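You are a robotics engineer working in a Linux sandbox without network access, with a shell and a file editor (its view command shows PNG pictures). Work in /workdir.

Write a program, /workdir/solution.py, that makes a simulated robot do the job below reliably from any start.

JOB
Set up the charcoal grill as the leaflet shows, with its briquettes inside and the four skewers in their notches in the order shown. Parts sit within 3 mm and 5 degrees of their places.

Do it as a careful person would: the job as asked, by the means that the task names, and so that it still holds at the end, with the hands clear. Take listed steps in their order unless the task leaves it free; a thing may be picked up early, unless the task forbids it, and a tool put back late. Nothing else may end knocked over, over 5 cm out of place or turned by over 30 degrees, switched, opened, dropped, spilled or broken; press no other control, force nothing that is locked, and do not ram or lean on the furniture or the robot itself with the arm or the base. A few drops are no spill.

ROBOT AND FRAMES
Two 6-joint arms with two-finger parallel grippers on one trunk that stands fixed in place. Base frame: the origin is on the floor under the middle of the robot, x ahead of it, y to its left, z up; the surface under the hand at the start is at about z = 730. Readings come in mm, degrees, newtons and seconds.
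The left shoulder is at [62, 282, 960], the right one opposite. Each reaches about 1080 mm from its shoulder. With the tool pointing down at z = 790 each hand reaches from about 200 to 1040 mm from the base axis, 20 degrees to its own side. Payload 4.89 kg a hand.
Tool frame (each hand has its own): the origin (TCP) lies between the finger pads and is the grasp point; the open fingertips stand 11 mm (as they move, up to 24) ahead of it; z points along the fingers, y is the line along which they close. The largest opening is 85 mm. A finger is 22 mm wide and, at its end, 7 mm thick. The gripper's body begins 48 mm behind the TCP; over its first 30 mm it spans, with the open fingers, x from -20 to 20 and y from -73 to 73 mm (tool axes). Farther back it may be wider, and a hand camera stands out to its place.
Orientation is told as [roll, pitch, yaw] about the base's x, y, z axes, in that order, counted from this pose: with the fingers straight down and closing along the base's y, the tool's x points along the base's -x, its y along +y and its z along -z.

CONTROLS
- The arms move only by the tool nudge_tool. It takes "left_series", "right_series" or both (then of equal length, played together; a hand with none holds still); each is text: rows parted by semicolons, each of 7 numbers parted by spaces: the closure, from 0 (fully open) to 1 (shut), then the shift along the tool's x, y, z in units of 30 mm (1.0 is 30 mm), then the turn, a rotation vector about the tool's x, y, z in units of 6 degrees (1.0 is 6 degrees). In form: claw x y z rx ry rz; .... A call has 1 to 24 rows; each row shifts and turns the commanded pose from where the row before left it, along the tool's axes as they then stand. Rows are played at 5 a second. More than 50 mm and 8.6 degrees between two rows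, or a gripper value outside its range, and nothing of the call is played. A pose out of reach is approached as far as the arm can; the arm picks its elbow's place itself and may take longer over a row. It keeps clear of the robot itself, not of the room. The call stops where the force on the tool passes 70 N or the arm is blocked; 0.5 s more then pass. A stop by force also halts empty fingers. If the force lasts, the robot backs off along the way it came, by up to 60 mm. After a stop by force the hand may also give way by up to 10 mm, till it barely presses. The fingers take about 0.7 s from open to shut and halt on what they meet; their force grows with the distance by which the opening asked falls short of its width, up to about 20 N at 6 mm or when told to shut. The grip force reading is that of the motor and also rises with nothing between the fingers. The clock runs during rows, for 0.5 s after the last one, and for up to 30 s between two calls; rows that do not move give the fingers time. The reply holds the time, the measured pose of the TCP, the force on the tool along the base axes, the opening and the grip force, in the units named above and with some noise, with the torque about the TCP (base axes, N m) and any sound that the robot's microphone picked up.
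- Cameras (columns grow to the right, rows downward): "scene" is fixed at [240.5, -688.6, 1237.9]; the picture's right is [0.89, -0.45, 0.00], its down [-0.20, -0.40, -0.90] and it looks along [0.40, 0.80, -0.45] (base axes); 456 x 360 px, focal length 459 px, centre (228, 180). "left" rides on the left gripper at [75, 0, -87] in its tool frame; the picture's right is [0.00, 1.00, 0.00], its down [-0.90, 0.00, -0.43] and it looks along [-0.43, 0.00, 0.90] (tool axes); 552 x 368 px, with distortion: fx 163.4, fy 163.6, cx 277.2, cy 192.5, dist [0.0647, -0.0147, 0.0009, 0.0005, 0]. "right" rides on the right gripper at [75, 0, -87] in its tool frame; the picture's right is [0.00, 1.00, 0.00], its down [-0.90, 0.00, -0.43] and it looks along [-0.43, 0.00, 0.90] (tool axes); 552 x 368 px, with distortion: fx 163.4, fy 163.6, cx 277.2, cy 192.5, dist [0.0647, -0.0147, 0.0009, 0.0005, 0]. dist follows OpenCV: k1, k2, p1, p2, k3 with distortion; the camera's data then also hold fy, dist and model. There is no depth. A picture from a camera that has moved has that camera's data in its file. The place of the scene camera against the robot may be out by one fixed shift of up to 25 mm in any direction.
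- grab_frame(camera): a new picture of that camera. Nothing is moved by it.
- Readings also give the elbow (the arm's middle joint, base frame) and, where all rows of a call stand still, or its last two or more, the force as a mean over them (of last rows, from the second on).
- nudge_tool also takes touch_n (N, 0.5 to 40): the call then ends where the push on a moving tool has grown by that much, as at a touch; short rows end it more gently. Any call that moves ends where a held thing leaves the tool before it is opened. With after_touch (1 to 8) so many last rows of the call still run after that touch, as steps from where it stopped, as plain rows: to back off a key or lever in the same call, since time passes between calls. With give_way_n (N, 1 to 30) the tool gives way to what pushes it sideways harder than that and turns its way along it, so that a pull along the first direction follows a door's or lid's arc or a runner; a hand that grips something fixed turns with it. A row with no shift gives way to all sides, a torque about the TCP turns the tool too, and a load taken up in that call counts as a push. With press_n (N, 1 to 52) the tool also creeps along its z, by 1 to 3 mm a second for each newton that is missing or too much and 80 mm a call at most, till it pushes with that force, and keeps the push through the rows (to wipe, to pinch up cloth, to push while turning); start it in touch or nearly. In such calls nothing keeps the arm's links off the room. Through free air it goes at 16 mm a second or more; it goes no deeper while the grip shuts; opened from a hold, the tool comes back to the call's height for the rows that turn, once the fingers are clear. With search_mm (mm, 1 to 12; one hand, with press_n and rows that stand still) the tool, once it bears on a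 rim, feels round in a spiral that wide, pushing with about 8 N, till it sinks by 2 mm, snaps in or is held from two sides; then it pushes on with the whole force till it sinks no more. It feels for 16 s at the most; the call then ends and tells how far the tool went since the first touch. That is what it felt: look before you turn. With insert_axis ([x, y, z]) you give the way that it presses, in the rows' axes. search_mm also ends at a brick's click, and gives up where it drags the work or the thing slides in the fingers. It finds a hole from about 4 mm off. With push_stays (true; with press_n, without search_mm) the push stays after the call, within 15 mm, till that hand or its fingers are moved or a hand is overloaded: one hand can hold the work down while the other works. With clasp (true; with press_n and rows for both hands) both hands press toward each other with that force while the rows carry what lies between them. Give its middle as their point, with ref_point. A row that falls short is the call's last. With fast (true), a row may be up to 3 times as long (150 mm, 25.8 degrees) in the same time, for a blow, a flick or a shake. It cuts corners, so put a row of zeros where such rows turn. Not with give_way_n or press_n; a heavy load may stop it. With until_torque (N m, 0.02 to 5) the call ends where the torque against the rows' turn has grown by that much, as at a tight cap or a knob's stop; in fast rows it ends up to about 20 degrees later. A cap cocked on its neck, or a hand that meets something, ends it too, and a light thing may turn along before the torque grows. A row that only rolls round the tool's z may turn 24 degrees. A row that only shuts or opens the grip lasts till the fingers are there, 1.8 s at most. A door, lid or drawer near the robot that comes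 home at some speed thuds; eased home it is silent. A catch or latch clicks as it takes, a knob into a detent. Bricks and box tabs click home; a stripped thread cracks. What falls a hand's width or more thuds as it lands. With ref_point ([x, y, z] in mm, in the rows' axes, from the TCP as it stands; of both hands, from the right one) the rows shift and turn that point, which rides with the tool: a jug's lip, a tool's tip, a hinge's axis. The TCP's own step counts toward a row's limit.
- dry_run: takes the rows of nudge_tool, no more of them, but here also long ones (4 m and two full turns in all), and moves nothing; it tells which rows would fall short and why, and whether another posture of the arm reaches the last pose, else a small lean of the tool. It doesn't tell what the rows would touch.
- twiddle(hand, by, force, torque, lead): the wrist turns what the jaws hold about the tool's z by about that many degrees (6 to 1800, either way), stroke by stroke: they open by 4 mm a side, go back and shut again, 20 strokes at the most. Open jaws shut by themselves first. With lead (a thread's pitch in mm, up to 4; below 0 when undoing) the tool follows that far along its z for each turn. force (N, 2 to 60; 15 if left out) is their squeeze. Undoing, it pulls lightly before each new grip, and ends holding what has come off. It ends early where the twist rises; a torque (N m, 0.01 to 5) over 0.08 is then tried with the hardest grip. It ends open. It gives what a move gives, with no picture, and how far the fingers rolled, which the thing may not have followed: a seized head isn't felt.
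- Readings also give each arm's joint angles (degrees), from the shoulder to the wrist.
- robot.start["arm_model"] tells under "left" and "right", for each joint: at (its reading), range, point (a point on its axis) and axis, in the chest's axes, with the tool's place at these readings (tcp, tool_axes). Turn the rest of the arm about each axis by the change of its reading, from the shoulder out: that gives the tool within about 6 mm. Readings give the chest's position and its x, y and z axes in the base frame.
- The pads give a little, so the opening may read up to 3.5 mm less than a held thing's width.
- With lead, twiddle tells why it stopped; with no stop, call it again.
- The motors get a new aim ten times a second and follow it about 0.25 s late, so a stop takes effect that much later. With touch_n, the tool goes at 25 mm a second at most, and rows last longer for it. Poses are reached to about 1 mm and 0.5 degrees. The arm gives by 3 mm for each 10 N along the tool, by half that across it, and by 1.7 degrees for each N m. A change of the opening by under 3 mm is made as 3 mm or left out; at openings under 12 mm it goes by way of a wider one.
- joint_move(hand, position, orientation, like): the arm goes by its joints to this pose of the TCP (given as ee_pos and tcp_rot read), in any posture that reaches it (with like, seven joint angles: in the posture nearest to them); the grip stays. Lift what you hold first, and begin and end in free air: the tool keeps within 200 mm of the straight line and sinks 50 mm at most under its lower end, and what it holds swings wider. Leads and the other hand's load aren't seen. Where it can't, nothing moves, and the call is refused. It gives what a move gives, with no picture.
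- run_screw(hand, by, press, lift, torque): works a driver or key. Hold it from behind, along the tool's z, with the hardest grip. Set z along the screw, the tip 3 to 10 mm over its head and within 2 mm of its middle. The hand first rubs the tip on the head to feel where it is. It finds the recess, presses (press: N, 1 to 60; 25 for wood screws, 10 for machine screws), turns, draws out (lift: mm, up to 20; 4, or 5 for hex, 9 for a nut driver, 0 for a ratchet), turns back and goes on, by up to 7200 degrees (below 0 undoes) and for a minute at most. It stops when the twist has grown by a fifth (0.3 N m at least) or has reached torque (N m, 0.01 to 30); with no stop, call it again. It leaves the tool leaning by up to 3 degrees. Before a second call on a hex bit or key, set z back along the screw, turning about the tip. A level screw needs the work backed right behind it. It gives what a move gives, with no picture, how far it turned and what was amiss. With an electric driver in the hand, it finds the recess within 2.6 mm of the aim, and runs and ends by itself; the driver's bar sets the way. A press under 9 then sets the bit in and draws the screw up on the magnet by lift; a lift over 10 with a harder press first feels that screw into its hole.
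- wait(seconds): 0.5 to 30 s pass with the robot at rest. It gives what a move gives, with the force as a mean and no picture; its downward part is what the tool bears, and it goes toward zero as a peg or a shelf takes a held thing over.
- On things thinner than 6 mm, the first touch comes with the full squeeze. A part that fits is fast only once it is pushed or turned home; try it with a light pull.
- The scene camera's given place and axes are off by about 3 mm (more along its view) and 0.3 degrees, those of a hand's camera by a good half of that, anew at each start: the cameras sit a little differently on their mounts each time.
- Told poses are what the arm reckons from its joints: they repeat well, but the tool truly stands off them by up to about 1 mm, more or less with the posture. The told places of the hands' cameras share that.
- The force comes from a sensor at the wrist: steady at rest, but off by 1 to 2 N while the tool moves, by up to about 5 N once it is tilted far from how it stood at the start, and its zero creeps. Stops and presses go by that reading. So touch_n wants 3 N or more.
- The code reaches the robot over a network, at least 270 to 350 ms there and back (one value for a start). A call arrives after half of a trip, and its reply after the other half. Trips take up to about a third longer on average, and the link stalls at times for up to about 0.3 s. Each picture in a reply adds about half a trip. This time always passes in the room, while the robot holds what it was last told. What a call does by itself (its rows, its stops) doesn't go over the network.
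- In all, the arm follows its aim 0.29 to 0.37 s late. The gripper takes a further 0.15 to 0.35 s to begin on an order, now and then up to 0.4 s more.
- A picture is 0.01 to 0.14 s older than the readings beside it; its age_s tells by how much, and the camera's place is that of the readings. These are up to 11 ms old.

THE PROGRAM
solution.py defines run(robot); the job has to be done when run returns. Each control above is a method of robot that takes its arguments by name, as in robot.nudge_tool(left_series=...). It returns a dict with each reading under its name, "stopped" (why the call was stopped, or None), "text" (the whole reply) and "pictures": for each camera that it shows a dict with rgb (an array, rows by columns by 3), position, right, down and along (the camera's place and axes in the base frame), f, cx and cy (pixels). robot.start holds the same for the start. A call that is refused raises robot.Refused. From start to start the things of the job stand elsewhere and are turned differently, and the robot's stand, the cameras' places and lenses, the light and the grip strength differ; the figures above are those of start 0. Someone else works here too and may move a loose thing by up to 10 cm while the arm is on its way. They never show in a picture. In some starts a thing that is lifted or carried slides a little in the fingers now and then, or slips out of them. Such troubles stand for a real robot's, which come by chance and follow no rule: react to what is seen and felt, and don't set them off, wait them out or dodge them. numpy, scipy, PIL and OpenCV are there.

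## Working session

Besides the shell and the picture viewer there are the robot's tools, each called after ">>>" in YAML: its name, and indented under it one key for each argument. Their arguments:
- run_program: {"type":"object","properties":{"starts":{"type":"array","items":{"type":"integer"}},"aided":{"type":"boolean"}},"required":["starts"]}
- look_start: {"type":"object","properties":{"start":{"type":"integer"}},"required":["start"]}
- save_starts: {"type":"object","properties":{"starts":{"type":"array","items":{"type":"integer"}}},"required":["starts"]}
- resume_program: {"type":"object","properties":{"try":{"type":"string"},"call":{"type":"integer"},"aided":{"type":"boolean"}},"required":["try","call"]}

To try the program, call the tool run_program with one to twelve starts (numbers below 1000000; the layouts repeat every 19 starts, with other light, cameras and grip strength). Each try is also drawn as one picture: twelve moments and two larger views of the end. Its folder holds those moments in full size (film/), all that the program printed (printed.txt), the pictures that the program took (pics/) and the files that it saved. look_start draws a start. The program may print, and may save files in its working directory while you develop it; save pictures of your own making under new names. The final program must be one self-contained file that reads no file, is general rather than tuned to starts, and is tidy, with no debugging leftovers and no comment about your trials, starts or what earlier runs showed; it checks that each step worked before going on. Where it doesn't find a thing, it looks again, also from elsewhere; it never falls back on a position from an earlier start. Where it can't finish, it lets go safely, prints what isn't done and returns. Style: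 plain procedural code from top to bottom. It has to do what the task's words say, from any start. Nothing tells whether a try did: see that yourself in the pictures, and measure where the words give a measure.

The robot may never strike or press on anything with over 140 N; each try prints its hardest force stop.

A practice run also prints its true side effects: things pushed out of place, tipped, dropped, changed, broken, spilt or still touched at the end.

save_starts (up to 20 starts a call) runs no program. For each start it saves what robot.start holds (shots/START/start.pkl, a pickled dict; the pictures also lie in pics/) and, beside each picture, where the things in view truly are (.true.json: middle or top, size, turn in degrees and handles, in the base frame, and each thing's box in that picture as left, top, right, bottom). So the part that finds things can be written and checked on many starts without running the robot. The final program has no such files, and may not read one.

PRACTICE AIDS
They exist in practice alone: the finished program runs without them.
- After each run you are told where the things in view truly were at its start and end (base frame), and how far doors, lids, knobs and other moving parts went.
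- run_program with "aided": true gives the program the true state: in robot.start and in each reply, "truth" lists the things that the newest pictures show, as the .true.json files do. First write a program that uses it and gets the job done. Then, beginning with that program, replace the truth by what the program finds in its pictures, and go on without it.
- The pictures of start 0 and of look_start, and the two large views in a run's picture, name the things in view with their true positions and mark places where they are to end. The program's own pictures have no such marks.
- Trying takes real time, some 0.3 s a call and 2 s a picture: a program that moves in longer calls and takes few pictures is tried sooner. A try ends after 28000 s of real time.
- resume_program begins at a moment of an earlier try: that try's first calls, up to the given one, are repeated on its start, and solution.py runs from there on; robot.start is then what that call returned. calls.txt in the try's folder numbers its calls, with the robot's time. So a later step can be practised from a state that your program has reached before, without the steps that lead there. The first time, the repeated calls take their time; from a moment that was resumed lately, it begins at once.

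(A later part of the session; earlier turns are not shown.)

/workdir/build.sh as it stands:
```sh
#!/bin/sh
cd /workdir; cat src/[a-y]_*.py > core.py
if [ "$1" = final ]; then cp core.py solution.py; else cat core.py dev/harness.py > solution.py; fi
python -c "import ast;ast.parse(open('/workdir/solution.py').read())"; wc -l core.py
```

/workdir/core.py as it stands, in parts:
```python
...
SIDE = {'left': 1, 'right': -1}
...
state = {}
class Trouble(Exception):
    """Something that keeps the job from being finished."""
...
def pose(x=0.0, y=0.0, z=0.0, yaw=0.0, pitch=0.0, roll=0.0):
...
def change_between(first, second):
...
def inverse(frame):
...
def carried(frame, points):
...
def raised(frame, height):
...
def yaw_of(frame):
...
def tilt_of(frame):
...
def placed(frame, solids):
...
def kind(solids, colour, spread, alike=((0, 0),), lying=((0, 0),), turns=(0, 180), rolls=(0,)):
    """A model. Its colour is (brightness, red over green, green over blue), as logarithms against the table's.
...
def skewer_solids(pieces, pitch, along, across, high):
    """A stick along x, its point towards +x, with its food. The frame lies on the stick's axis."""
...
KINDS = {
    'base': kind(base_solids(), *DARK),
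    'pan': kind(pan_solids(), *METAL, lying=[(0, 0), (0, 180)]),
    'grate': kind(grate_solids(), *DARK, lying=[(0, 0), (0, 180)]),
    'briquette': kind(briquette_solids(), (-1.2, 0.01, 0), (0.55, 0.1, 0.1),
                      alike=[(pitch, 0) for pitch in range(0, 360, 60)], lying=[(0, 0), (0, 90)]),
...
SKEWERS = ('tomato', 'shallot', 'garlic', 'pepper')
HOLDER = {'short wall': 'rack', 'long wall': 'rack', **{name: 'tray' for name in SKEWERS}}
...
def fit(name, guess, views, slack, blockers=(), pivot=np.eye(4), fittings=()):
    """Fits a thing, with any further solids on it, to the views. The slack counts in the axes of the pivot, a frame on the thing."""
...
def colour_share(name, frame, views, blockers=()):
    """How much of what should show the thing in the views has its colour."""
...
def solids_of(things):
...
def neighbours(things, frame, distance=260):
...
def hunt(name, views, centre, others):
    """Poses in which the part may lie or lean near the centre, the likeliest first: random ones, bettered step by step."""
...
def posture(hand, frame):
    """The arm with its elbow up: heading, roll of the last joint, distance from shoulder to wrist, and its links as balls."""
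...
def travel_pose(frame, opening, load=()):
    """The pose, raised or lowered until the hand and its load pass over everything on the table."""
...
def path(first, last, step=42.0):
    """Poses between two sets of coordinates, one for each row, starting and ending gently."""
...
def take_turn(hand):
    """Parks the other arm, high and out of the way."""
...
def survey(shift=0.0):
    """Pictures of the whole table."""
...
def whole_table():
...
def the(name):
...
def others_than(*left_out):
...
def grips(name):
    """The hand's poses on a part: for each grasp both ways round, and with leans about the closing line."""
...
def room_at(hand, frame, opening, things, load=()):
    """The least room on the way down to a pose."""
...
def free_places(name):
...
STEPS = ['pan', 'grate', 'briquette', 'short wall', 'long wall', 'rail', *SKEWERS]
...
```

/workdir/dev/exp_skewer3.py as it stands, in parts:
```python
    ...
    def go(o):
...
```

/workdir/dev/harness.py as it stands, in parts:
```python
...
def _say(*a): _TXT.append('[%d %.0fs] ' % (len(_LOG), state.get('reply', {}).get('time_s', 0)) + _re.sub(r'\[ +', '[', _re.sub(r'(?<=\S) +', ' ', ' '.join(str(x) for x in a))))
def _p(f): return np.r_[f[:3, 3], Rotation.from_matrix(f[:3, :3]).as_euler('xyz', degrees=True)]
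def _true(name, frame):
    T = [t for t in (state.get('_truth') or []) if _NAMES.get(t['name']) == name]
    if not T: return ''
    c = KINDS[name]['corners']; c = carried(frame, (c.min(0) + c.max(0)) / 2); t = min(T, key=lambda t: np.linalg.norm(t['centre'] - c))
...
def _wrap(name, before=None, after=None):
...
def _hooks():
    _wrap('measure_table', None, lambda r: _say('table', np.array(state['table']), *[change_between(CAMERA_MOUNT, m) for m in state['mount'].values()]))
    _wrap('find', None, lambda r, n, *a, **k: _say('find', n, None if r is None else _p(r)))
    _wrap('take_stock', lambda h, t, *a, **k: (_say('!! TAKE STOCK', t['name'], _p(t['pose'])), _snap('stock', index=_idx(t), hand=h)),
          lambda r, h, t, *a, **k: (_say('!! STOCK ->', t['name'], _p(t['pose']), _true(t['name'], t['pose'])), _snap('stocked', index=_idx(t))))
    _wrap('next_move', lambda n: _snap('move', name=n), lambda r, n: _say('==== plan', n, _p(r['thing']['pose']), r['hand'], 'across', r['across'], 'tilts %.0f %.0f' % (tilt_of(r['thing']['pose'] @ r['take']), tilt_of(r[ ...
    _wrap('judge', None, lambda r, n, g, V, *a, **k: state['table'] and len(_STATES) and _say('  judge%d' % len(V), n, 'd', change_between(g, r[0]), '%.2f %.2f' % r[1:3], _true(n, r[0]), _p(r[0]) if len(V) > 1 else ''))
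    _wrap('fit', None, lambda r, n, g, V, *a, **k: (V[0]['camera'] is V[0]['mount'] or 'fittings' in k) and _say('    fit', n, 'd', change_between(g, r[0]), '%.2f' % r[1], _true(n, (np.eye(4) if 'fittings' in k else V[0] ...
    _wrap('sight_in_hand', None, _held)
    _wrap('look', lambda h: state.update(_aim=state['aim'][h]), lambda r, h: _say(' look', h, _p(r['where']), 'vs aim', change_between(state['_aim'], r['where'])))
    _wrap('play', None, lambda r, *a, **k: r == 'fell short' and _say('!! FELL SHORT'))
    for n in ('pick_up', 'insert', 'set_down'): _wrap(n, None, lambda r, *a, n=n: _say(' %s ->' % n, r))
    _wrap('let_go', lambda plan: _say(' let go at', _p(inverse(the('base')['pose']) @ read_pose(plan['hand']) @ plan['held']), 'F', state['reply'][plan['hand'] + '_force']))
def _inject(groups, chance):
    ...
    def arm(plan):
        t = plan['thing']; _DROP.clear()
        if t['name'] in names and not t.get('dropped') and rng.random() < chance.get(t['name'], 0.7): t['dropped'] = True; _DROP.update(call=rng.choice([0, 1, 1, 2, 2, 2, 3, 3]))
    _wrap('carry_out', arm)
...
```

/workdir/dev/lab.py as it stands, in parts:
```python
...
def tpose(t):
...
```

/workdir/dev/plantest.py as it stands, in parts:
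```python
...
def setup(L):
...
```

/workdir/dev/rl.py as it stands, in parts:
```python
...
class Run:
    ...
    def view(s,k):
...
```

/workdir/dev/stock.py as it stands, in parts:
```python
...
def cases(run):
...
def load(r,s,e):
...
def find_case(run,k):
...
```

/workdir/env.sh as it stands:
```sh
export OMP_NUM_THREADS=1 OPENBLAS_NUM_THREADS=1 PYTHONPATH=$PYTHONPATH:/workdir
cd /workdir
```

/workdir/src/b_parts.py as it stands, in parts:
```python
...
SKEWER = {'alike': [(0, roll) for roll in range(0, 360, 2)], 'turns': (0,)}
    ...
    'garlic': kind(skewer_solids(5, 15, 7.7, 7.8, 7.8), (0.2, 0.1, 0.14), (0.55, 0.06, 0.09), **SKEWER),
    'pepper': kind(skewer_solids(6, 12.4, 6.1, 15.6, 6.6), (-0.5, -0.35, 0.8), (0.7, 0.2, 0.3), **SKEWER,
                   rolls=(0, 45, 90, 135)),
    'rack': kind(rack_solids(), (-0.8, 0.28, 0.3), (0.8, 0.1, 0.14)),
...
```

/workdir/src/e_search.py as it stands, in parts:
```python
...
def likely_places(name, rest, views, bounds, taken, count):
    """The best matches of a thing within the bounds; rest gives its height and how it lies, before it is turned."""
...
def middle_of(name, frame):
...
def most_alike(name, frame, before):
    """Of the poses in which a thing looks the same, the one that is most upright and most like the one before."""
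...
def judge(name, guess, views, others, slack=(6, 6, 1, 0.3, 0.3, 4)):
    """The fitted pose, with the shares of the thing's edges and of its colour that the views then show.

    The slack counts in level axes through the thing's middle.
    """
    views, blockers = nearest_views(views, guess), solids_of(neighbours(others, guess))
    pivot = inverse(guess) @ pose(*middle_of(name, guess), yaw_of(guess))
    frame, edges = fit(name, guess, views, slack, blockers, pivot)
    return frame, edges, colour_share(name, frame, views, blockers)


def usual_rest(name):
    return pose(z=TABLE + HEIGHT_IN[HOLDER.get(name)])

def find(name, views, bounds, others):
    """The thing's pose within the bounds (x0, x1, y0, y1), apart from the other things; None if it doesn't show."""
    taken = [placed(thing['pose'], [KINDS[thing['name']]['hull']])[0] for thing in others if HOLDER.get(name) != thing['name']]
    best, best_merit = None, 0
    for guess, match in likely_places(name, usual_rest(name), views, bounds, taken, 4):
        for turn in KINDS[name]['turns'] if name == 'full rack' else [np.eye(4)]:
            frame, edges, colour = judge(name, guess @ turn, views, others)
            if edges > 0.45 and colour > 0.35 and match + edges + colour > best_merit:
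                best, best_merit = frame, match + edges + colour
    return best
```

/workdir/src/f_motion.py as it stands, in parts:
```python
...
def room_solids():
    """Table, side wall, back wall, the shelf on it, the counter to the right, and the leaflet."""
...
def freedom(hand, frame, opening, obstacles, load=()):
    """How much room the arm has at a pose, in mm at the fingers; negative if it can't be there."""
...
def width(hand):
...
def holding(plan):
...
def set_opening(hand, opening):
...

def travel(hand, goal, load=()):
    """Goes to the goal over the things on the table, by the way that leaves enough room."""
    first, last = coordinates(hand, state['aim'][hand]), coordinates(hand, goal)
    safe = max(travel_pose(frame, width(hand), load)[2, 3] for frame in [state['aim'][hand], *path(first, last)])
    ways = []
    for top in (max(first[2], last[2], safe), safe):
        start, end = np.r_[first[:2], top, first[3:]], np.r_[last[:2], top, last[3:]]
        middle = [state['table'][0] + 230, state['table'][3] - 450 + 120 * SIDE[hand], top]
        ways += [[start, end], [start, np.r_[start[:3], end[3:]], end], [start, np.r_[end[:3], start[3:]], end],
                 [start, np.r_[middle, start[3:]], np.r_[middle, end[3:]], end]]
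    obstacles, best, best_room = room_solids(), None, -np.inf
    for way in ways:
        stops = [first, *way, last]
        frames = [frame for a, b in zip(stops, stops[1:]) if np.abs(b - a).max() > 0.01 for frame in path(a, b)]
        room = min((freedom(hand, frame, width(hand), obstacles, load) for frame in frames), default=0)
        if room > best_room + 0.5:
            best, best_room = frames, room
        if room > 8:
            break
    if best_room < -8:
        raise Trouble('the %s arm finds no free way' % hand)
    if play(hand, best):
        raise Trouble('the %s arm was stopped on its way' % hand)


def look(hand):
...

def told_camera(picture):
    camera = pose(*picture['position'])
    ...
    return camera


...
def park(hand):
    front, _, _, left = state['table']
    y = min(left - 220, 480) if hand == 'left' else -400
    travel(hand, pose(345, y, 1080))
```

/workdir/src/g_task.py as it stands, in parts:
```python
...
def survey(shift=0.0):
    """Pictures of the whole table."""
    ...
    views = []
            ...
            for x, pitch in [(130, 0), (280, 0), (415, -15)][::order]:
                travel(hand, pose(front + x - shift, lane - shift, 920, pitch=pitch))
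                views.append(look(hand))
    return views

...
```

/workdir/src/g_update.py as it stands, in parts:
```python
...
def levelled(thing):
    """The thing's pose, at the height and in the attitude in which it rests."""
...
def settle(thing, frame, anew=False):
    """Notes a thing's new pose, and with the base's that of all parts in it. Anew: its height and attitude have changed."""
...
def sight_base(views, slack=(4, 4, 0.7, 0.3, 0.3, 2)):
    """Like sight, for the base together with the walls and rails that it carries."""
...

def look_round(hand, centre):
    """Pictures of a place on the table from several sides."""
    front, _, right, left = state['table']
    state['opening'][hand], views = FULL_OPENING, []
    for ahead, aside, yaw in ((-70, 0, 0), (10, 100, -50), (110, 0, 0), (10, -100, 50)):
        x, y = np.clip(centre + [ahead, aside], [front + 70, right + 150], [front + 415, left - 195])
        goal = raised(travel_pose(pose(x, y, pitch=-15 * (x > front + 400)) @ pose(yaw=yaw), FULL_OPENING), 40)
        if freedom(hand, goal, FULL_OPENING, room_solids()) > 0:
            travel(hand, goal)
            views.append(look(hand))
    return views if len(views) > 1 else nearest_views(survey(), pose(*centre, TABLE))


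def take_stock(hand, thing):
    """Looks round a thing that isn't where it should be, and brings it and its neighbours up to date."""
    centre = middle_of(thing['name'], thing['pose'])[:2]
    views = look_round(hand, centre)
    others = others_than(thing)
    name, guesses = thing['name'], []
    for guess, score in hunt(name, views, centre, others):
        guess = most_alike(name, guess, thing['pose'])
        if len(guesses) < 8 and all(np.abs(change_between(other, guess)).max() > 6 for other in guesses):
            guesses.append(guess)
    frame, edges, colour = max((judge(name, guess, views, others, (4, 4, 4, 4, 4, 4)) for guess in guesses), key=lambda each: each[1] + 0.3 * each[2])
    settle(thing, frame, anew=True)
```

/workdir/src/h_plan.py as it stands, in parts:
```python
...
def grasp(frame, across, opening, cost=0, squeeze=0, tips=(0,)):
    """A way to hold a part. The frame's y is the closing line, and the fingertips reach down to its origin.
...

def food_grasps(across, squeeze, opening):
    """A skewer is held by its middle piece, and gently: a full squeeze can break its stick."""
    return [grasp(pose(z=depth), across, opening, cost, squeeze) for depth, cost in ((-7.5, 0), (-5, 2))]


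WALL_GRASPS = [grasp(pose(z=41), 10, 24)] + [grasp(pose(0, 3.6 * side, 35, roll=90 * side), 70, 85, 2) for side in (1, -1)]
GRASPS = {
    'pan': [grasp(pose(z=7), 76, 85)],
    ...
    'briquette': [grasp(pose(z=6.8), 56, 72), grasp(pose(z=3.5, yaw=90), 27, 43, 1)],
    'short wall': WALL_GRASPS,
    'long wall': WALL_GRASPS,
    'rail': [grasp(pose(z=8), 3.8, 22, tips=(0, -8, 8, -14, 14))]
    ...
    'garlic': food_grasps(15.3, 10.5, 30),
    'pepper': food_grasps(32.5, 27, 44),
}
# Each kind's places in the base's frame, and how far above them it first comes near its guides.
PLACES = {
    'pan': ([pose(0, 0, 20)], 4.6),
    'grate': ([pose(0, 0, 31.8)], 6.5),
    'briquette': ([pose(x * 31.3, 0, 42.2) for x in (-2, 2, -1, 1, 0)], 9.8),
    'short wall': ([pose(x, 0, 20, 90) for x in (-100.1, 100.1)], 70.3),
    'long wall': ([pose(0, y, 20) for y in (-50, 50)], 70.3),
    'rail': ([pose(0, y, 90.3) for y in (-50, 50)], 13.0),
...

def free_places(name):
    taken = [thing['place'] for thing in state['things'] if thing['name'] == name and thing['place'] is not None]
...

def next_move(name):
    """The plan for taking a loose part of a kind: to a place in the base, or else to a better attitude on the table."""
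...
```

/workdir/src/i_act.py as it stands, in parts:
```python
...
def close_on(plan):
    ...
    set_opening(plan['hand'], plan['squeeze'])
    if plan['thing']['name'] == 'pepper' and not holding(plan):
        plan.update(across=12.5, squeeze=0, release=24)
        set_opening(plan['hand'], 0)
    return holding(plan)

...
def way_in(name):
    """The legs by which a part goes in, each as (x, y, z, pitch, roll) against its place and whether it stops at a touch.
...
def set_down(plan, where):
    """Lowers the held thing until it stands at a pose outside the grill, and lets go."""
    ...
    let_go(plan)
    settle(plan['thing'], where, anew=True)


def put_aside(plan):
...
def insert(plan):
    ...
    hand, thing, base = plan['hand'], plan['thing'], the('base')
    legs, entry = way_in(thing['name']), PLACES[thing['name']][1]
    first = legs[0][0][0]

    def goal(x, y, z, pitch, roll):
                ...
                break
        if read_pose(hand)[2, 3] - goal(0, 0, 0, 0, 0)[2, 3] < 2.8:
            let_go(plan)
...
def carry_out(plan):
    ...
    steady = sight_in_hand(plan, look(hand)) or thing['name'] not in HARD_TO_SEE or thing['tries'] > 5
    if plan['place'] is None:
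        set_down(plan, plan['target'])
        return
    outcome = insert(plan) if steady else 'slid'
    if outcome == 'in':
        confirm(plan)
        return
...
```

View /workdir/tmp/m.png

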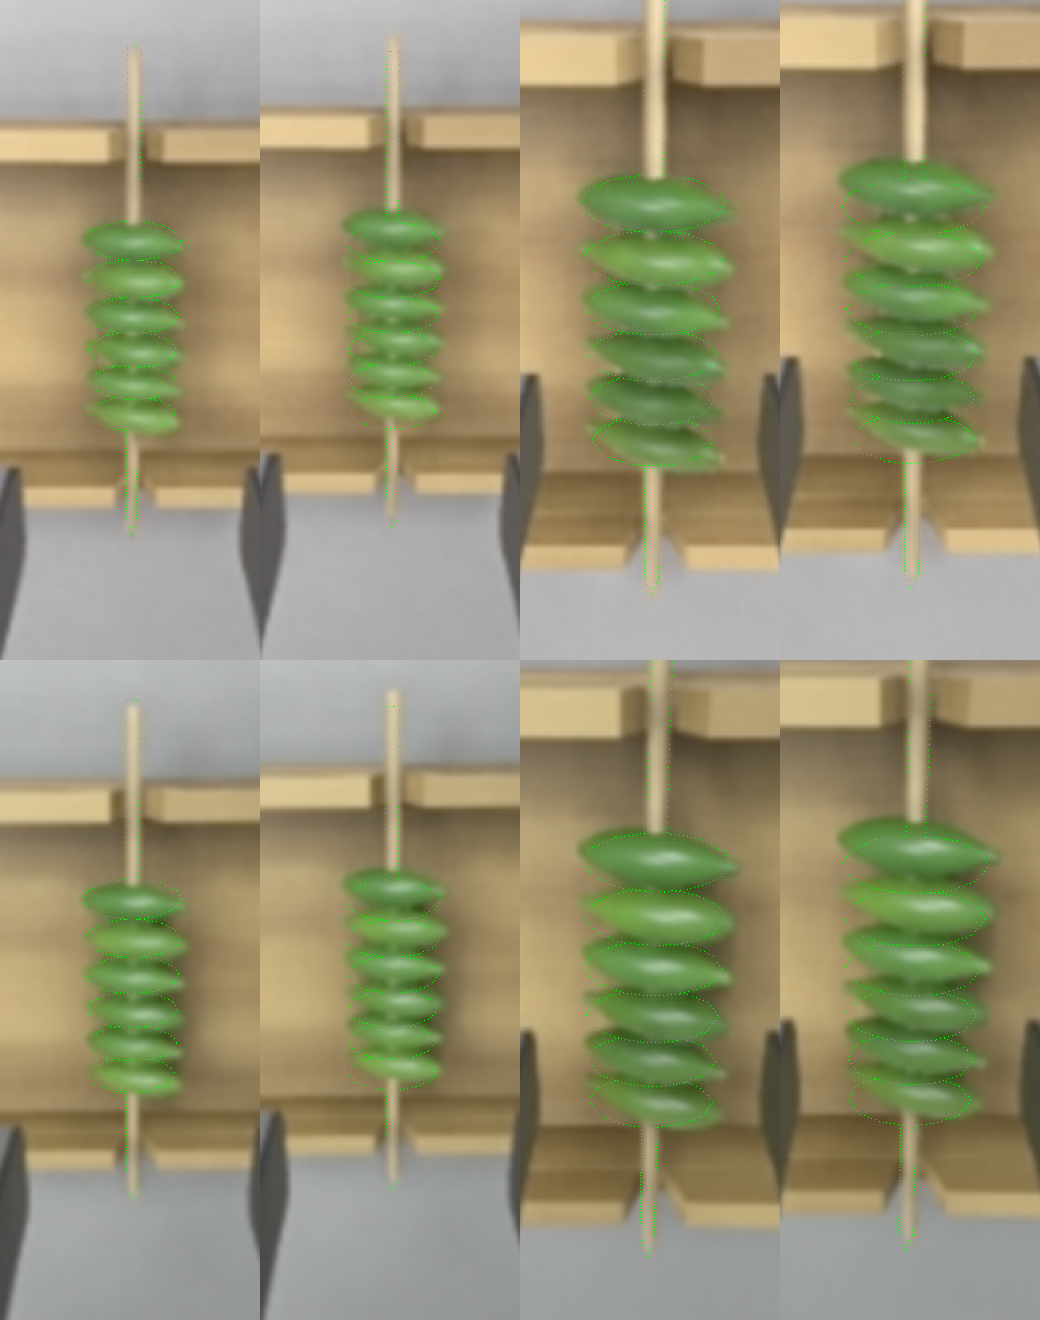

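```bash
cd /workdir && . ./env.sh && cat > tmp/a.py <<'E'
from dev.rl import *
for run in sorted(glob.glob('runs/018_*')):
    r=Run(os.path.basename(run)); S=r.d['states']; out=[]
    for n in SKEWERS:
        s=next((s for s in S if s['tag']=='move' and s['name']==n),None)
        if not s: continue
        ks=[k for k in r.looks if k>s['k']][:2]
        T=[tpose(t)[1] for k in r.looks if k<=ks[-1] for t in r.log[k-1][2].get('truth') or [] if NAMES.get(t['name'])==n]
        if not T: continue
        V=[r.view(k) for k in ks]; state.update(pickle.loads(s['state'])); t=the(n); B=solids_of(neighbours(others_than(t),t['pose']))
        for v in V[1:]:
            f,e=fit(n,t['pose'],[v],(6,6,.7,.3,.3,4),B); xs=np.arange(-7,7.1,1); c=np.array([colour_share(n,f@pose(x),[v],B) for x in xs]); g=f@pose(xs[c.argmax()])
            h,e2=fit(n,g,[v],(1,2,.7,.3,.3,1),B)
            err=lambda a:(inverse(a)@T[-1])[0,3]
            out.append('%s %.1f/%.1f/%.1f'%(n[:3],err(f),err(g),err(h)))
    print(run[-3:],' | '.join(out))
E
python tmp/a.py
```

```text
300 
301 tom -0.7/-0.7/-0.7 | sha 0.2/0.2/-0.1
302 tom -1.1/-1.1/-1.1 | sha 0.2/0.2/-0.0 | gar -0.3/-1.3/-0.3
303 Traceback (most recent call last):
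  File "/workdir/tmp/a.py", line 8, in <module>
    T=[tpose(t)[1] for k in r.looks if k<=ks[-1] for t in r.log[k-1][2].get('truth') or [] if NAMES.get(t['name'])==n]
                                          ~~^^^^
IndexError: list index out of range
```

```bash
cd /workdir && . ./env.sh && sed -i 's/^        T=\[tpose/        if len(ks)<2: continue\n        T=[tpose/' tmp/a.py && python tmp/a.py
```

```text
300 
301 tom -0.7/-0.7/-0.7 | sha 0.2/0.2/-0.1
302 tom -1.1/-1.1/-1.1 | sha 0.2/0.2/-0.0 | gar -0.3/-1.3/-0.3
303 
304 
305 tom -0.6/-0.6/-0.7 | sha -0.3/-1.3/-0.5
306 tom -0.9/-0.9/-0.8 | sha -0.4/-1.4/-0.7
307 
308 tom -0.4/0.6/-0.4 | sha 0.8/-0.2/0.5
309 
310 tom -2.1/-2.1/-2.0 | sha -0.6/-0.6/-0.7
311 tom -1.1/-1.1/-1.1 | sha -0.5/-0.5/-0.6 | gar -0.8/-1.8/-0.9
```

```bash
cd /workdir && . ./env.sh && cat > tmp/a.py <<'E'
from dev.rl import *
import json
for n in SKEWERS:
    out=[]
    for d in sorted(glob.glob('shots/*'))[:20]:
        for f in glob.glob(d+'/**/*.true.json',recursive=True):
            J=json.load(open(f)); J=J if isinstance(J,list) else J.get('things',J)
            T=[t for t in J if NAMES.get(t['name'])==n]
            if T: out.append(T[0].get('tilt')); last=T[0]; break
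    print(n,out)
print(last)
E
python tmp/a.py; ls runs/018_start301; tail -c 2500 runs/018_start301/printed.txt
```

```text
tomato [23, 23, 23, 23, 23, 23, 23, 23, 23, 23, 23, 23, 23, 23, 23, 23, 23, 23, 23]
shallot [23, 23, 23, 23, 23, 23, 23, 23, 23, 23, 23, 23, 23, 23, 23, 23, 23, 23, 23]
garlic []
pepper []
{'name': 'shallot skewer', 'centre': [519.0, -51.0, 758.0], 'size': [25.0, 170.0, 25.0], 'yaw': -105.0, 'tilt': 23, 'foot_top_z': [741.0, 774.0], 'box': [210, 239, 301, 259]}
calls.txt
film
film.png
log.pkl
log.txt
pics
printed.txt
solution.py
```

```bash
cd /workdir && . ./env.sh && cat > tmp/a.py <<'E'
from dev.rl import *
C=[]
for run in sorted(glob.glob('runs/018_*')):
    r=Run(os.path.basename(run)); s=next((s for s in r.d['states'] if s['tag']=='move' and s['name']=='pepper'),None)
    if not s: continue
    ks=[k for k in r.looks if k>s['k']][:2]; V=[r.view(k) for k in ks]; state.update(pickle.loads(s['state'])); C.append((V,the('pepper')['pose']))
for along,across,high in ((6.1,15.6,6.6),(6.0,16.6,6.0),(5.7,17,5.7),(5.4,17.5,5.4)):
  for roll in (-23,0,23):
    KINDS['p']=kind(placed(pose(roll=roll),skewer_solids(6,12.4,along,across,high)),(-0.5,-0.35,0.8),(0.7,0.2,0.3))
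    R=[(fit('p',f,V,(1.5,3,.7,.3,.3,2)),V,f) for V,f in C]
    print(along,across,roll,np.array([r[0][1] for r in R]),np.array([colour_share('p',r[0][0],r[1]) for r in R]).mean().round(3),np.array([change_between(r[2],r[0][0])[0] for r in R]))
E
python tmp/a.py
```

```text
6.1 15.6 -23 [0.68 0.62 0.64 0.64 0.62 0.66 0.65] 0.599 [ 0.29  0.61  1.21  0.36 -0.32  0.42  0.13]
6.1 15.6 0 [0.65 0.63 0.64 0.67 0.6  0.67 0.61] 0.62 [ 0.16 -0.04  0.82  0.85  0.5  -0.32 -1.82]
6.1 15.6 23 [0.79 0.78 0.75 0.83 0.66 0.8  0.78] 0.655 [-0.45 -0.59  0.02  0.56  0.66 -0.2  -0.93]
6.0 16.6 -23 [0.66 0.61 0.65 0.68 0.6  0.64 0.6 ] 0.591 [ 0.33  0.03  1.16 -1.47  0.42  0.44 -0.33]
6.0 16.6 0 [0.67 0.6  0.63 0.65 0.59 0.68 0.61] 0.611 [ 0.23  0.03  1.62  0.02  0.62 -0.87 -0.25]
6.0 16.6 23 [0.81 0.77 0.8  0.85 0.64 0.83 0.78] 0.654 [-0.49 -0.57  0.27  0.51  0.9  -0.23 -0.95]
5.7 17 -23 [0.65 0.63 0.64 0.68 0.59 0.68 0.63] 0.585 [ 0.24  0.83  0.99 -1.86  0.41  0.84  0.14]
5.7 17 0 [0.7  0.65 0.61 0.64 0.58 0.68 0.63] 0.61 [ 0.3  -0.01  1.33  0.43  0.24  0.09 -0.64]
5.7 17 23 [0.82 0.76 0.81 0.86 0.63 0.83 0.78] 0.654 [-0.61 -0.59  0.03  0.55  0.92 -0.24 -0.77]
5.4 17.5 -23 [0.66 0.62 0.62 0.68 0.6  0.65 0.61] 0.574 [-0.18  0.86  0.68 -1.92  0.72  0.6  -0.4 ]
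5.4 17.5 0 [0.7  0.64 0.65 0.65 0.6  0.64 0.64] 0.605 [ 0.57  0.41  1.39  1.19 -0.71  0.41  1.47]
5.4 17.5 23 [0.86 0.76 0.8  0.82 0.63 0.81 0.77] 0.648 [-0.59 -0.72 -0.07  0.42  1.36 -0.13 -0.74]
```

```bash
cd /workdir && . ./env.sh && cp -r src src_v10 && cat > tmp/e.py <<'E'
from dev.sub import sub
sub('src/b_parts.py',
("""skewer_solids(6, 12.4, 6.1, 15.6, 6.6), (-0.5, -0.35, 0.8), (0.7, 0.2, 0.3), **SKEWER,
                   rolls=(0, 45, 90, 135)),""","""skewer_solids(6, 12.4, 5.8, 16.8, 5.8), (-0.5, -0.35, 0.8), (0.7, 0.2, 0.3), **SKEWER,
                   rolls=(23, 0, 68, 113, 150)),"""))
sub('src/e_search.py',
("""    frame, edges = fit(name, guess, views, slack, blockers, pivot)
""","""    frame, edges = fit(name, guess, views, slack, blockers, pivot)
    if name in SKEWERS:
        frame = max((frame @ pose(shift) for shift in range(-6, 7)), key=lambda each: colour_share(name, each, views, blockers))
        frame, edges = fit(name, frame, views, np.minimum(slack, 1), blockers, pivot)
"""))
sub('src/f_motion.py',
("""    ways = []
    for top in (max(first[2], last[2], safe), safe):
        start, end = np.r_[first[:2], top, first[3:]], np.r_[last[:2], top, last[3:]]
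        middle = [state['table'][0] + 230, state['table'][3] - 450 + 120 * SIDE[hand], top]
        ways += [[start, end], [start, np.r_[start[:3], end[3:]], end], [start, np.r_[end[:3], start[3:]], end],
                 [start, np.r_[middle, start[3:]], np.r_[middle, end[3:]], end]]
    obstacles, best, best_room = room_solids(), None, -np.inf
    for way in ways:
        stops = [first, *way, last]
""","""    start, end = (np.r_[each[:2], max(each[2], safe), each[3:]] for each in (first, last))
    middle, obstacles, best, best_room = open_space(hand), room_solids(), None, -np.inf
    for way in ([], [np.r_[start[:3], end[3:]]], [np.r_[end[:3], start[3:]]], [np.r_[middle, start[2:]], np.r_[middle, end[2:]]]):
        stops = [first, start, *way, end, last]
"""),
("""def travel(hand, goal, load=()):""",'''def open_space(hand):
    """A place over the table where the arm is free to turn."""
    return np.array([state['table'][0] + 230, state['table'][3] - 450 + 120 * SIDE[hand]])


def travel(hand, goal, load=()):'''),
("""def told_camera(picture):""",'''def look_from(hand, goal):
    """A picture from the pose, or from as near to it as the arm has room."""
    nearer = (pose(*share * (open_space(hand) - goal[:2, 3])) @ goal for share in np.linspace(0, 1, 21))
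    travel(hand, next((frame for frame in nearer if freedom(hand, frame, width(hand), room_solids()) > 2), goal))
    return look(hand)


def told_camera(picture):'''),
("""    front, _, _, left = state['table']
    y = min(left - 220, 480) if hand == 'left' else -400
    travel(hand, pose(345, y, 1080))""","""    travel(hand, pose(345, min(state['table'][3] - 220, 480) if hand == 'left' else -400, 1080))"""))
sub('src/g_task.py',
("""                travel(hand, pose(front + x - shift, lane - shift, 920, pitch=pitch))
                views.append(look(hand))
""","""                views.append(look_from(hand, pose(front + x - shift, lane - shift, 920, pitch=pitch)))
"""))
sub('src/h_plan.py',
('''def food_grasps(across, squeeze, opening):
    """A skewer is held by its middle piece, and gently: a full squeeze can break its stick."""
    return [grasp(pose(z=depth), across, opening, cost, squeeze) for depth, cost in ((-7.5, 0), (-5, 2))]


WALL_GRASPS = [grasp(pose(z=41), 10, 24)] + [grasp(pose(0, 3.6 * side, 35, roll=90 * side), 70, 85, 2) for side in (1, -1)]
''','''def food_grasps(across, squeeze, opening, roll=0, cost=0):
    """A skewer is held by its middle piece, and gently: a full squeeze can break its stick."""
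    return [grasp(pose(roll=roll) @ pose(z=depth), across, opening, cost + more, squeeze) for depth, more in ((-7.5, 0), (-5, 2))]


def wall_grasps(half):
    """By its faces from above or from an end, or across its height from a side."""
    return ([grasp(pose(z=41), 10, 24)] + [grasp(pose(x, 0, 48), 10, 20, 4) for x in (26 - half, 0, half - 26)]
            + [grasp(pose(end * (half - 27), 0, 35, pitch=90 * end), 10, 24, 3) for end in (1, -1)]
            + [grasp(pose(x, 3.6 * side, 35, roll=90 * side), 70, 85, 2 + abs(x) / 20) for side in (1, -1) for x in (0, 18 - half, half - 18)])


'''),
("""    'short wall': WALL_GRASPS,
    'long wall': WALL_GRASPS,""","""    'short wall': wall_grasps(41.5),
    'long wall': wall_grasps(91.5),"""),
("""food_grasps(32.5, 27, 44),""","""food_grasps(34, 29, 46, roll=23) + food_grasps(34, 29, 46, cost=6),"""),
("""# Each kind's places in the base's frame, and how far above them it first comes near its guides.""",
"""# Each kind's places in the base's frame, how far above them it first comes near its guides, and how far above it may be let go."""),
("20)], 4.6)","20)], 4.6, 2.8)"),("31.8)], 6.5)","31.8)], 6.5, 2.8)"),("0)], 9.8)","0)], 9.8, 4.2)"),
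("100.1)], 70.3)","100.1)], 70.3, 12)"),("20) for y in (-50, 50)], 70.3)","20) for y in (-50, 50)], 70.3, 12)"),("13.0)","13.0, 2.8)"),("12.2)","12.2, 4.5)"))
sub('src/i_act.py',
("""    if plan['thing']['name'] == 'pepper' and not holding(plan):
        plan.update(across=12.5, squeeze=0, release=24)
        set_opening(plan['hand'], 0)
""","""    while plan['thing']['name'] == 'pepper' and not holding(plan) and plan['squeeze'] > 8:
        plan.update(across=plan['squeeze'], squeeze=plan['squeeze'] - 4.3)
        set_opening(plan['hand'], plan['squeeze'])
"""),
("""    legs, entry = way_in(thing['name']), PLACES[thing['name']][1]
""","""    legs, (_, entry, near_enough) = way_in(thing['name']), PLACES[thing['name']]
"""),
("[2, 3] < 2.8:","[2, 3] < near_enough:"))
E
python tmp/e.py && ./build.sh && cat dev/plantest.py && time python dev/plantest.py 0 1 2 3 2>&1 | tail -30
```

```text
1400 core.py
from dev.cache import *
def setup(L):
    d=load_survey(L); F,W=d['F']+(50 if L==3 else 0),d['W']; T=all_truth(d)
    state.update(table=(F,F+714,W-968,W),parked='right',held=None,things=[dict(name=n.replace('full ',''),pose=p,place=None,misses=0,fallen=False,rest=pose(z=p[2,3])) for n,p in T])
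    lf=[(872,80),(837,64),(889,149),(1031,166),(862,181),(939,23),(971,144),(922,145),(815,108),(833,132),(944,176),(815,187),(838,219),(931,75),(827,167),(926,355),(979,230),(966,152),(980,238)][L]
    state['things'].append(dict(name='leaflet',pose=pose(*lf,730),place=None)); base=the('base')
    if base['pose'][1,0]<0: base['pose']=base['pose']@pose(yaw=180)
    return base
def step(base):
    name=steps_left()[0]; p=next_move(name); thing=p['thing']
    s=' %s%s:%s%.0f>%.0f/%.0f'%('RELAY' if p['place'] is None else '',name[:2],p['hand'][0],tilt_of(thing['pose']@p['take']),tilt_of(p['target']@p['hold']),p['cost'])
    state['parked']='left' if p['hand']=='right' else 'right'
    thing['place']=p['place']; thing['pose']=p['target']; return s.replace('0>0','') ,p
if __name__=='__main__':
  for L in map(int,sys.argv[1:]):
    base=setup(L); s='';t0=time.time()
    for k in range(25):
        if not steps_left(): break
        try: s+=step(base)[0]
        except Trouble as e: s+=' NONE:'+str(e); break
    print(L,s,'%.0fs'%(time.time()-t0),flush=True)
0  pa:l/3 gr:l8>8/5 br:l/3 br:r/4 br:l/4 br:l/4 br:l16>16/6 sh:l/3 sh:l8>8/4 lo:l/3 lo:l/3 ra:r/4 ra:r/3 to:r/3 sh:r/2 ga:r/2 pe:r/9 18s
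1  pa:l/3 gr:l/3 br:l/3 br:l24>24/7 br:l/3 br:l32>32/8 RELAYbr:l8>8/6 br:l/3 sh:l/3 sh:l/3 lo:l/3 lo:l/3 ra:l/3 ra:l/3 to:r/3 sh:r/2 ga:r/2 pe:r/9 25s
2  pa:l/3 gr:l16>16/5 br:l/3 br:l/3 br:l8>8/4 br:l24>24/7 br:l24>24/7 sh:l/3 sh:l/3 lo:l/3 lo:l/3 ra:l/3 ra:r/4 to:r/3 sh:r/2 ga:r/2 pe:r/9 17s
3  pa:l/3 gr:l/4 br:l/3 br:l8>8/5 br:l/4 br:l24>24/7 RELAYbr:l32>32/8 br:l/3 sh:l/3 sh:l/3 lo:l/3 lo:l/3 ra:r/4 ra:r21>16/10 to:r/3 sh:r32>32/8 ga:r/2 pe:r/10 19s
real	1m20.159s
user	1m19.608s
sys	0m0.151s
```

```bash
cd /workdir && . ./env.sh && cat > tmp/a.py <<'E'
from dev.plantest import *
base=setup(0)
for n in STEPS[:-1]:
    for t in [t for t in state['things'] if t['name']==n]:
        p=free_places(n)[0]; t.update(place=p,pose=base['pose']@p)
t=the('pepper'); tgt=base['pose']@free_places('pepper')[0]
for g in grips('pepper'):
    if tilt_of(t['pose']@g['take'])<24 and g['cost']<3:
        print(g['cost'],yaw_of(g['take']).round(),tilt_of(g['take']).round(),[round(room_at('right',t['pose']@g['take'],g['opening'],x),1) for x in ([t],[the('tray')],others_than(t))],[round(room_at('right',tgt@g['hold'],o,others_than(t),g['load']),1) for o in (g['across'],g['release'],g['across']+6)])
E
python tmp/a.py
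```

```text
0.0 0.0 23.0 [np.float64(5.8), np.float64(5.5), np.float64(5.5)] [np.float64(2.6), np.float64(0.4), np.float64(1.2)]
0.0 180.0 23.0 [np.float64(1.3), np.float64(1.3), np.float64(1.3)] [np.float64(2.6), np.float64(0.4), np.float64(1.2)]
2.0 0.0 23.0 [np.float64(5.8), np.float64(7.8), np.float64(7.8)] [np.float64(4.1), np.float64(-0.6), np.float64(1.5)]
2.0 180.0 23.0 [np.float64(1.4), np.float64(1.4), np.float64(1.4)] [np.float64(4.1), np.float64(-0.6), np.float64(1.5)]
```

```bash
cd /workdir && . ./env.sh && cat > tmp/e.py <<'E'
from dev.sub import sub
sub('src/h_plan.py',("""food_grasps(34, 29, 46, roll=23)""","""food_grasps(34, 29, 41, roll=23)"""))
s=open('/workdir/src/g_update.py').read()
s=s[:s.index('def look_round')]+'''def look_round(hand, centre):
    """Pictures of a place on the table from four sides."""
    set_opening(hand, 0)
    heading = posture(hand, pose(*centre, 900))[0]
    return [look_from(hand, raised(travel_pose(pose(*centre, 0, heading + turn) @ pose(-20, pitch=-15), 0), 30))
            for turn in (-135, -45, 45, 135)]


def resting(name, frame):
    """The pose nearest to this one in which a part lies still on the table or in its holder."""
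    corners, middle = KINDS[name]['corners'], middle_of(name, frame)
    pairs = [(frame @ each, pose(*middle[:2], 0, yaw_of(frame @ each @ inverse(rest))) @ rest)
             for each in KINDS[name]['symmetries'] for rest in [usual_rest(name), *KINDS[name]['rests']]]
    return min(pairs, key=lambda pair: np.linalg.norm(carried(pair[0], corners) - carried(pair[1], corners), axis=1).max())[1]


def free_places(name):
    taken = [thing['place'] for thing in state['things'] if thing['name'] == name and thing['place'] is not None]
    return [place @ turn for place in PLACES[name][0] for turn in KINDS[name]['turns']
            if all(np.linalg.norm((other - place)[:3, 3]) > 10 for other in taken)]


def locate(thing, views, centre):
    """Notes where a part is: as it was, in a place in the base, at rest, or anyhow. Tells how well it shows there."""
    name, others, base = thing['name'], others_than(thing), the('base')['pose']
    trust, thing['place'] = 0.3 if thing['place'] is not None else 0.1, None
    guesses = []
    for guess, _ in hunt(name, views, centre, others):
        guess = most_alike(name, guess, thing['pose'])
        if len(guesses) < 6 and all(np.abs(change_between(other, guess)).max() > 6 for other in guesses):
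            guesses.append(guess)
    trials = [(guess, (4, 4, 4, 4, 4, 4), 0, None) for guess in guesses]
    trials += [(most_alike(name, resting(name, guess), thing['pose']), (5, 5, 1, 0.3, 0.3, 4), 0.1, None) for guess in guesses[:3]]
    trials += [(base @ place, (1.5, 1.5, 0.5, 0.3, 0.3, 1), trust, place) for place in free_places(name)]
    results = [(*judge(name, guess, views, others, slack), bonus, place) for guess, slack, bonus, place in trials]
    frame, edges, colour, _, thing['place'] = max(results, key=lambda each: each[1] + 0.3 * each[2] + each[3])
    settle(thing, frame, anew=True)
    return edges + 0.3 * colour


def relocate(thing, views):
    """Looks for the base or a holder, which stay level, near where it was."""
    name, (x, y) = thing['name'], thing['pose'][:2, 3]
    apart = [each for each in others_than(thing) if each['place'] is None and HOLDER.get(each['name']) != name]
    frame = find(name, views, (x - 130, x + 130, y - 130, y + 130), apart)
    if frame is not None:
        settle(thing, most_alike(name, frame, thing['pose']))
    return frame is not None


def shows(thing, views):
    """Whether a thing shows about where it was; a loose one is brought up to date."""
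    if thing['name'] == 'base':
        return sight_base(views, (12, 12, 0.7, 0.3, 0.3, 6))
    slack = (10, 10, 0.7, 0.3, 0.3, 6) if thing['place'] is None else (2, 2, 0.7, 0.3, 0.3, 2)
    frame, edges, colour = judge(thing['name'], levelled(thing) if thing['place'] is None else thing['pose'], views, others_than(thing), slack)
    if edges > 0.55 and thing['place'] is None:
        settle(thing, frame)
    return edges > 0.55


def search_table(thing):
    """Where on the whole table a thing may be."""
    views = survey()
    for rest in [usual_rest(thing['name']), *KINDS[thing['name']]['rests']]:
        frame = find(thing['name'], views, whole_table(), others_than(thing), rest)
        if frame is not None:
            return frame
    raise Trouble('the %s is lost' % thing['name'])


def take_stock(hand, thing):
    """Looks round a thing that isn't where it should be, and brings it and its neighbours up to date."""
    for attempt in range(4):
        centre = middle_of(thing['name'], thing['pose'])[:2]
        take_turn(hand)
        views = look_round(hand, centre)
        near = neighbours(others_than(thing, the('leaflet')), pose(*centre), 200)
        for each in near:
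            if each['name'] not in PLACES and not shows(each, views):
                relocate(each, views)
        doubted = [each for each in near if each['name'] in PLACES and not shows(each, views)]
        if thing['name'] not in PLACES:
            if shows(thing, views) or relocate(thing, views):
                return
            merit = 0
        else:
            merit = locate(thing, views, centre)
        for each in doubted:
            if not shows(each, views) and (each['place'] is None or each['name'] not in ('pan', 'grate')):
                locate(each, views, middle_of(each['name'], each['pose'])[:2])
        if merit > 0.7 and np.linalg.norm(middle_of(thing['name'], thing['pose'])[:2] - centre) < 80 or merit > 0.55 and attempt:
            return
        if merit < 0.55 and attempt:
            thing['place'] = None
            settle(thing, search_table(thing), anew=True)

'''
open('/workdir/src/g_update.py','w').write(s)
s=open('/workdir/src/h_plan.py').read(); a=s.index('def free_places'); b=s.index('def next_move'); open('/workdir/src/h_plan.py','w').write(s[:a]+s[b:])
sub('src/e_search.py',("def find(name, views, bounds, others):","def find(name, views, bounds, others, rest=None):"),("likely_places(name, usual_rest(name), views","likely_places(name, usual_rest(name) if rest is None else rest, views"))
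sub('src/i_act.py',("""    if plan['place'] is None:
        set_down(plan, plan['target'])
        return
""","""    if plan['place'] is None:
        set_down(plan, plan['target'])
        if tilt_of(plan['target']) > 5:
            take_stock(hand, thing)
        return
"""),("""    settle(plan['thing'], where, anew=True)
""","""    settle(plan['thing'], where, anew=True)
    plan['thing']['fallen'] = tilt_of(where) > 5 or where is plan['origin'] and plan['thing']['fallen']
"""))
sub('dev/harness.py',("    _wrap('next_move',","    _wrap('locate', lambda t, *a: _say(' locate', t['name'], _p(t['pose']), 'placed' * (t['place'] is not None)), lambda r, t, *a: _say(' LOCATED', t['name'], '%.2f' % r, _p(t['pose']), 'placed' * (t['place'] is not None), _true(t['name'], t['pose'])))\n    _wrap('next_move',"))
E
python tmp/e.py && ./build.sh && cat > tmp/a.py <<'E'
from dev.stock import *
import dev.lab as L
r,s,e=find_case('018_start302',0) if 0 else next(cases('018_start302'))
t,V,after=load(r,s,e)
G=take_stock.__globals__; G['look_round']=lambda h,c:V; G['take_turn']=lambda h:0
for n in ('shows','locate','relocate'):
    def w(f,n=n):
        def g(t,*a):
            t0=time.time(); r=f(t,*a); print(n,t['name'],r,t['pose'][:3,3],'%.1fs'%(time.time()-t0)); return r
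        return g
    G[n]=w(G[n])
take_stock('left',t)
E
python tmp/a.py
```

```text
1469 core.py
shows base True [669.2  106.3  729.64] 0.2s
shows rack True [823.54 109.04 730.81] 0.1s
shows shallot True [673.94 -70.08 758.8 ] 0.5s
shows short wall True [784.04 169.06 737.74] 0.1s
shows long wall True [824.4  109.25 737.64] 0.1s
shows long wall True [864.61 109.2  737.25] 0.1s
shows grate True [669.15 106.37 761.44] 0.1s
shows briquette True [669.93  75.1  771.91] 0.1s
shows briquette True [668.34 137.68 771.77] 0.1s
shows briquette True [669.14 106.39 771.84] 0.1s
shows briquette True [670.73  43.81 771.98] 0.1s
shows briquette True [667.55 168.97 771.7 ] 0.1s
shows pan True [669.17 106.34 749.64] 0.1s
shows rail True [ 784.53 -146.09  730.78] 0.1s
locate short wall 1.18680277417875 [783.73  49.39 737.58] 8.2s
```

```bash
cd /workdir && . ./env.sh && cat > dev/inj.py <<'E'

_INJECT = ([('pan', 'grate', 'briquette', 'rail'), ('short wall', 'long wall', 'tomato', 'pepper'), ('briquette', 'rail', *SKEWERS), ('pan', 'grate', 'short wall', 'long wall')], {'briquette': 0.5, 'pan': 1, 'grate': 1, 'rail': 1})
E
sed -i 's/rng.choice(\[0, 1, 1, 2, 2, 2, 3, 3\])/rng.choice([0, 1, 2, 2, 2, 2, 3, 3])/' dev/harness.py; ./build.sh && cat dev/inj.py >> solution.py
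```

```text
1469 core.py
```

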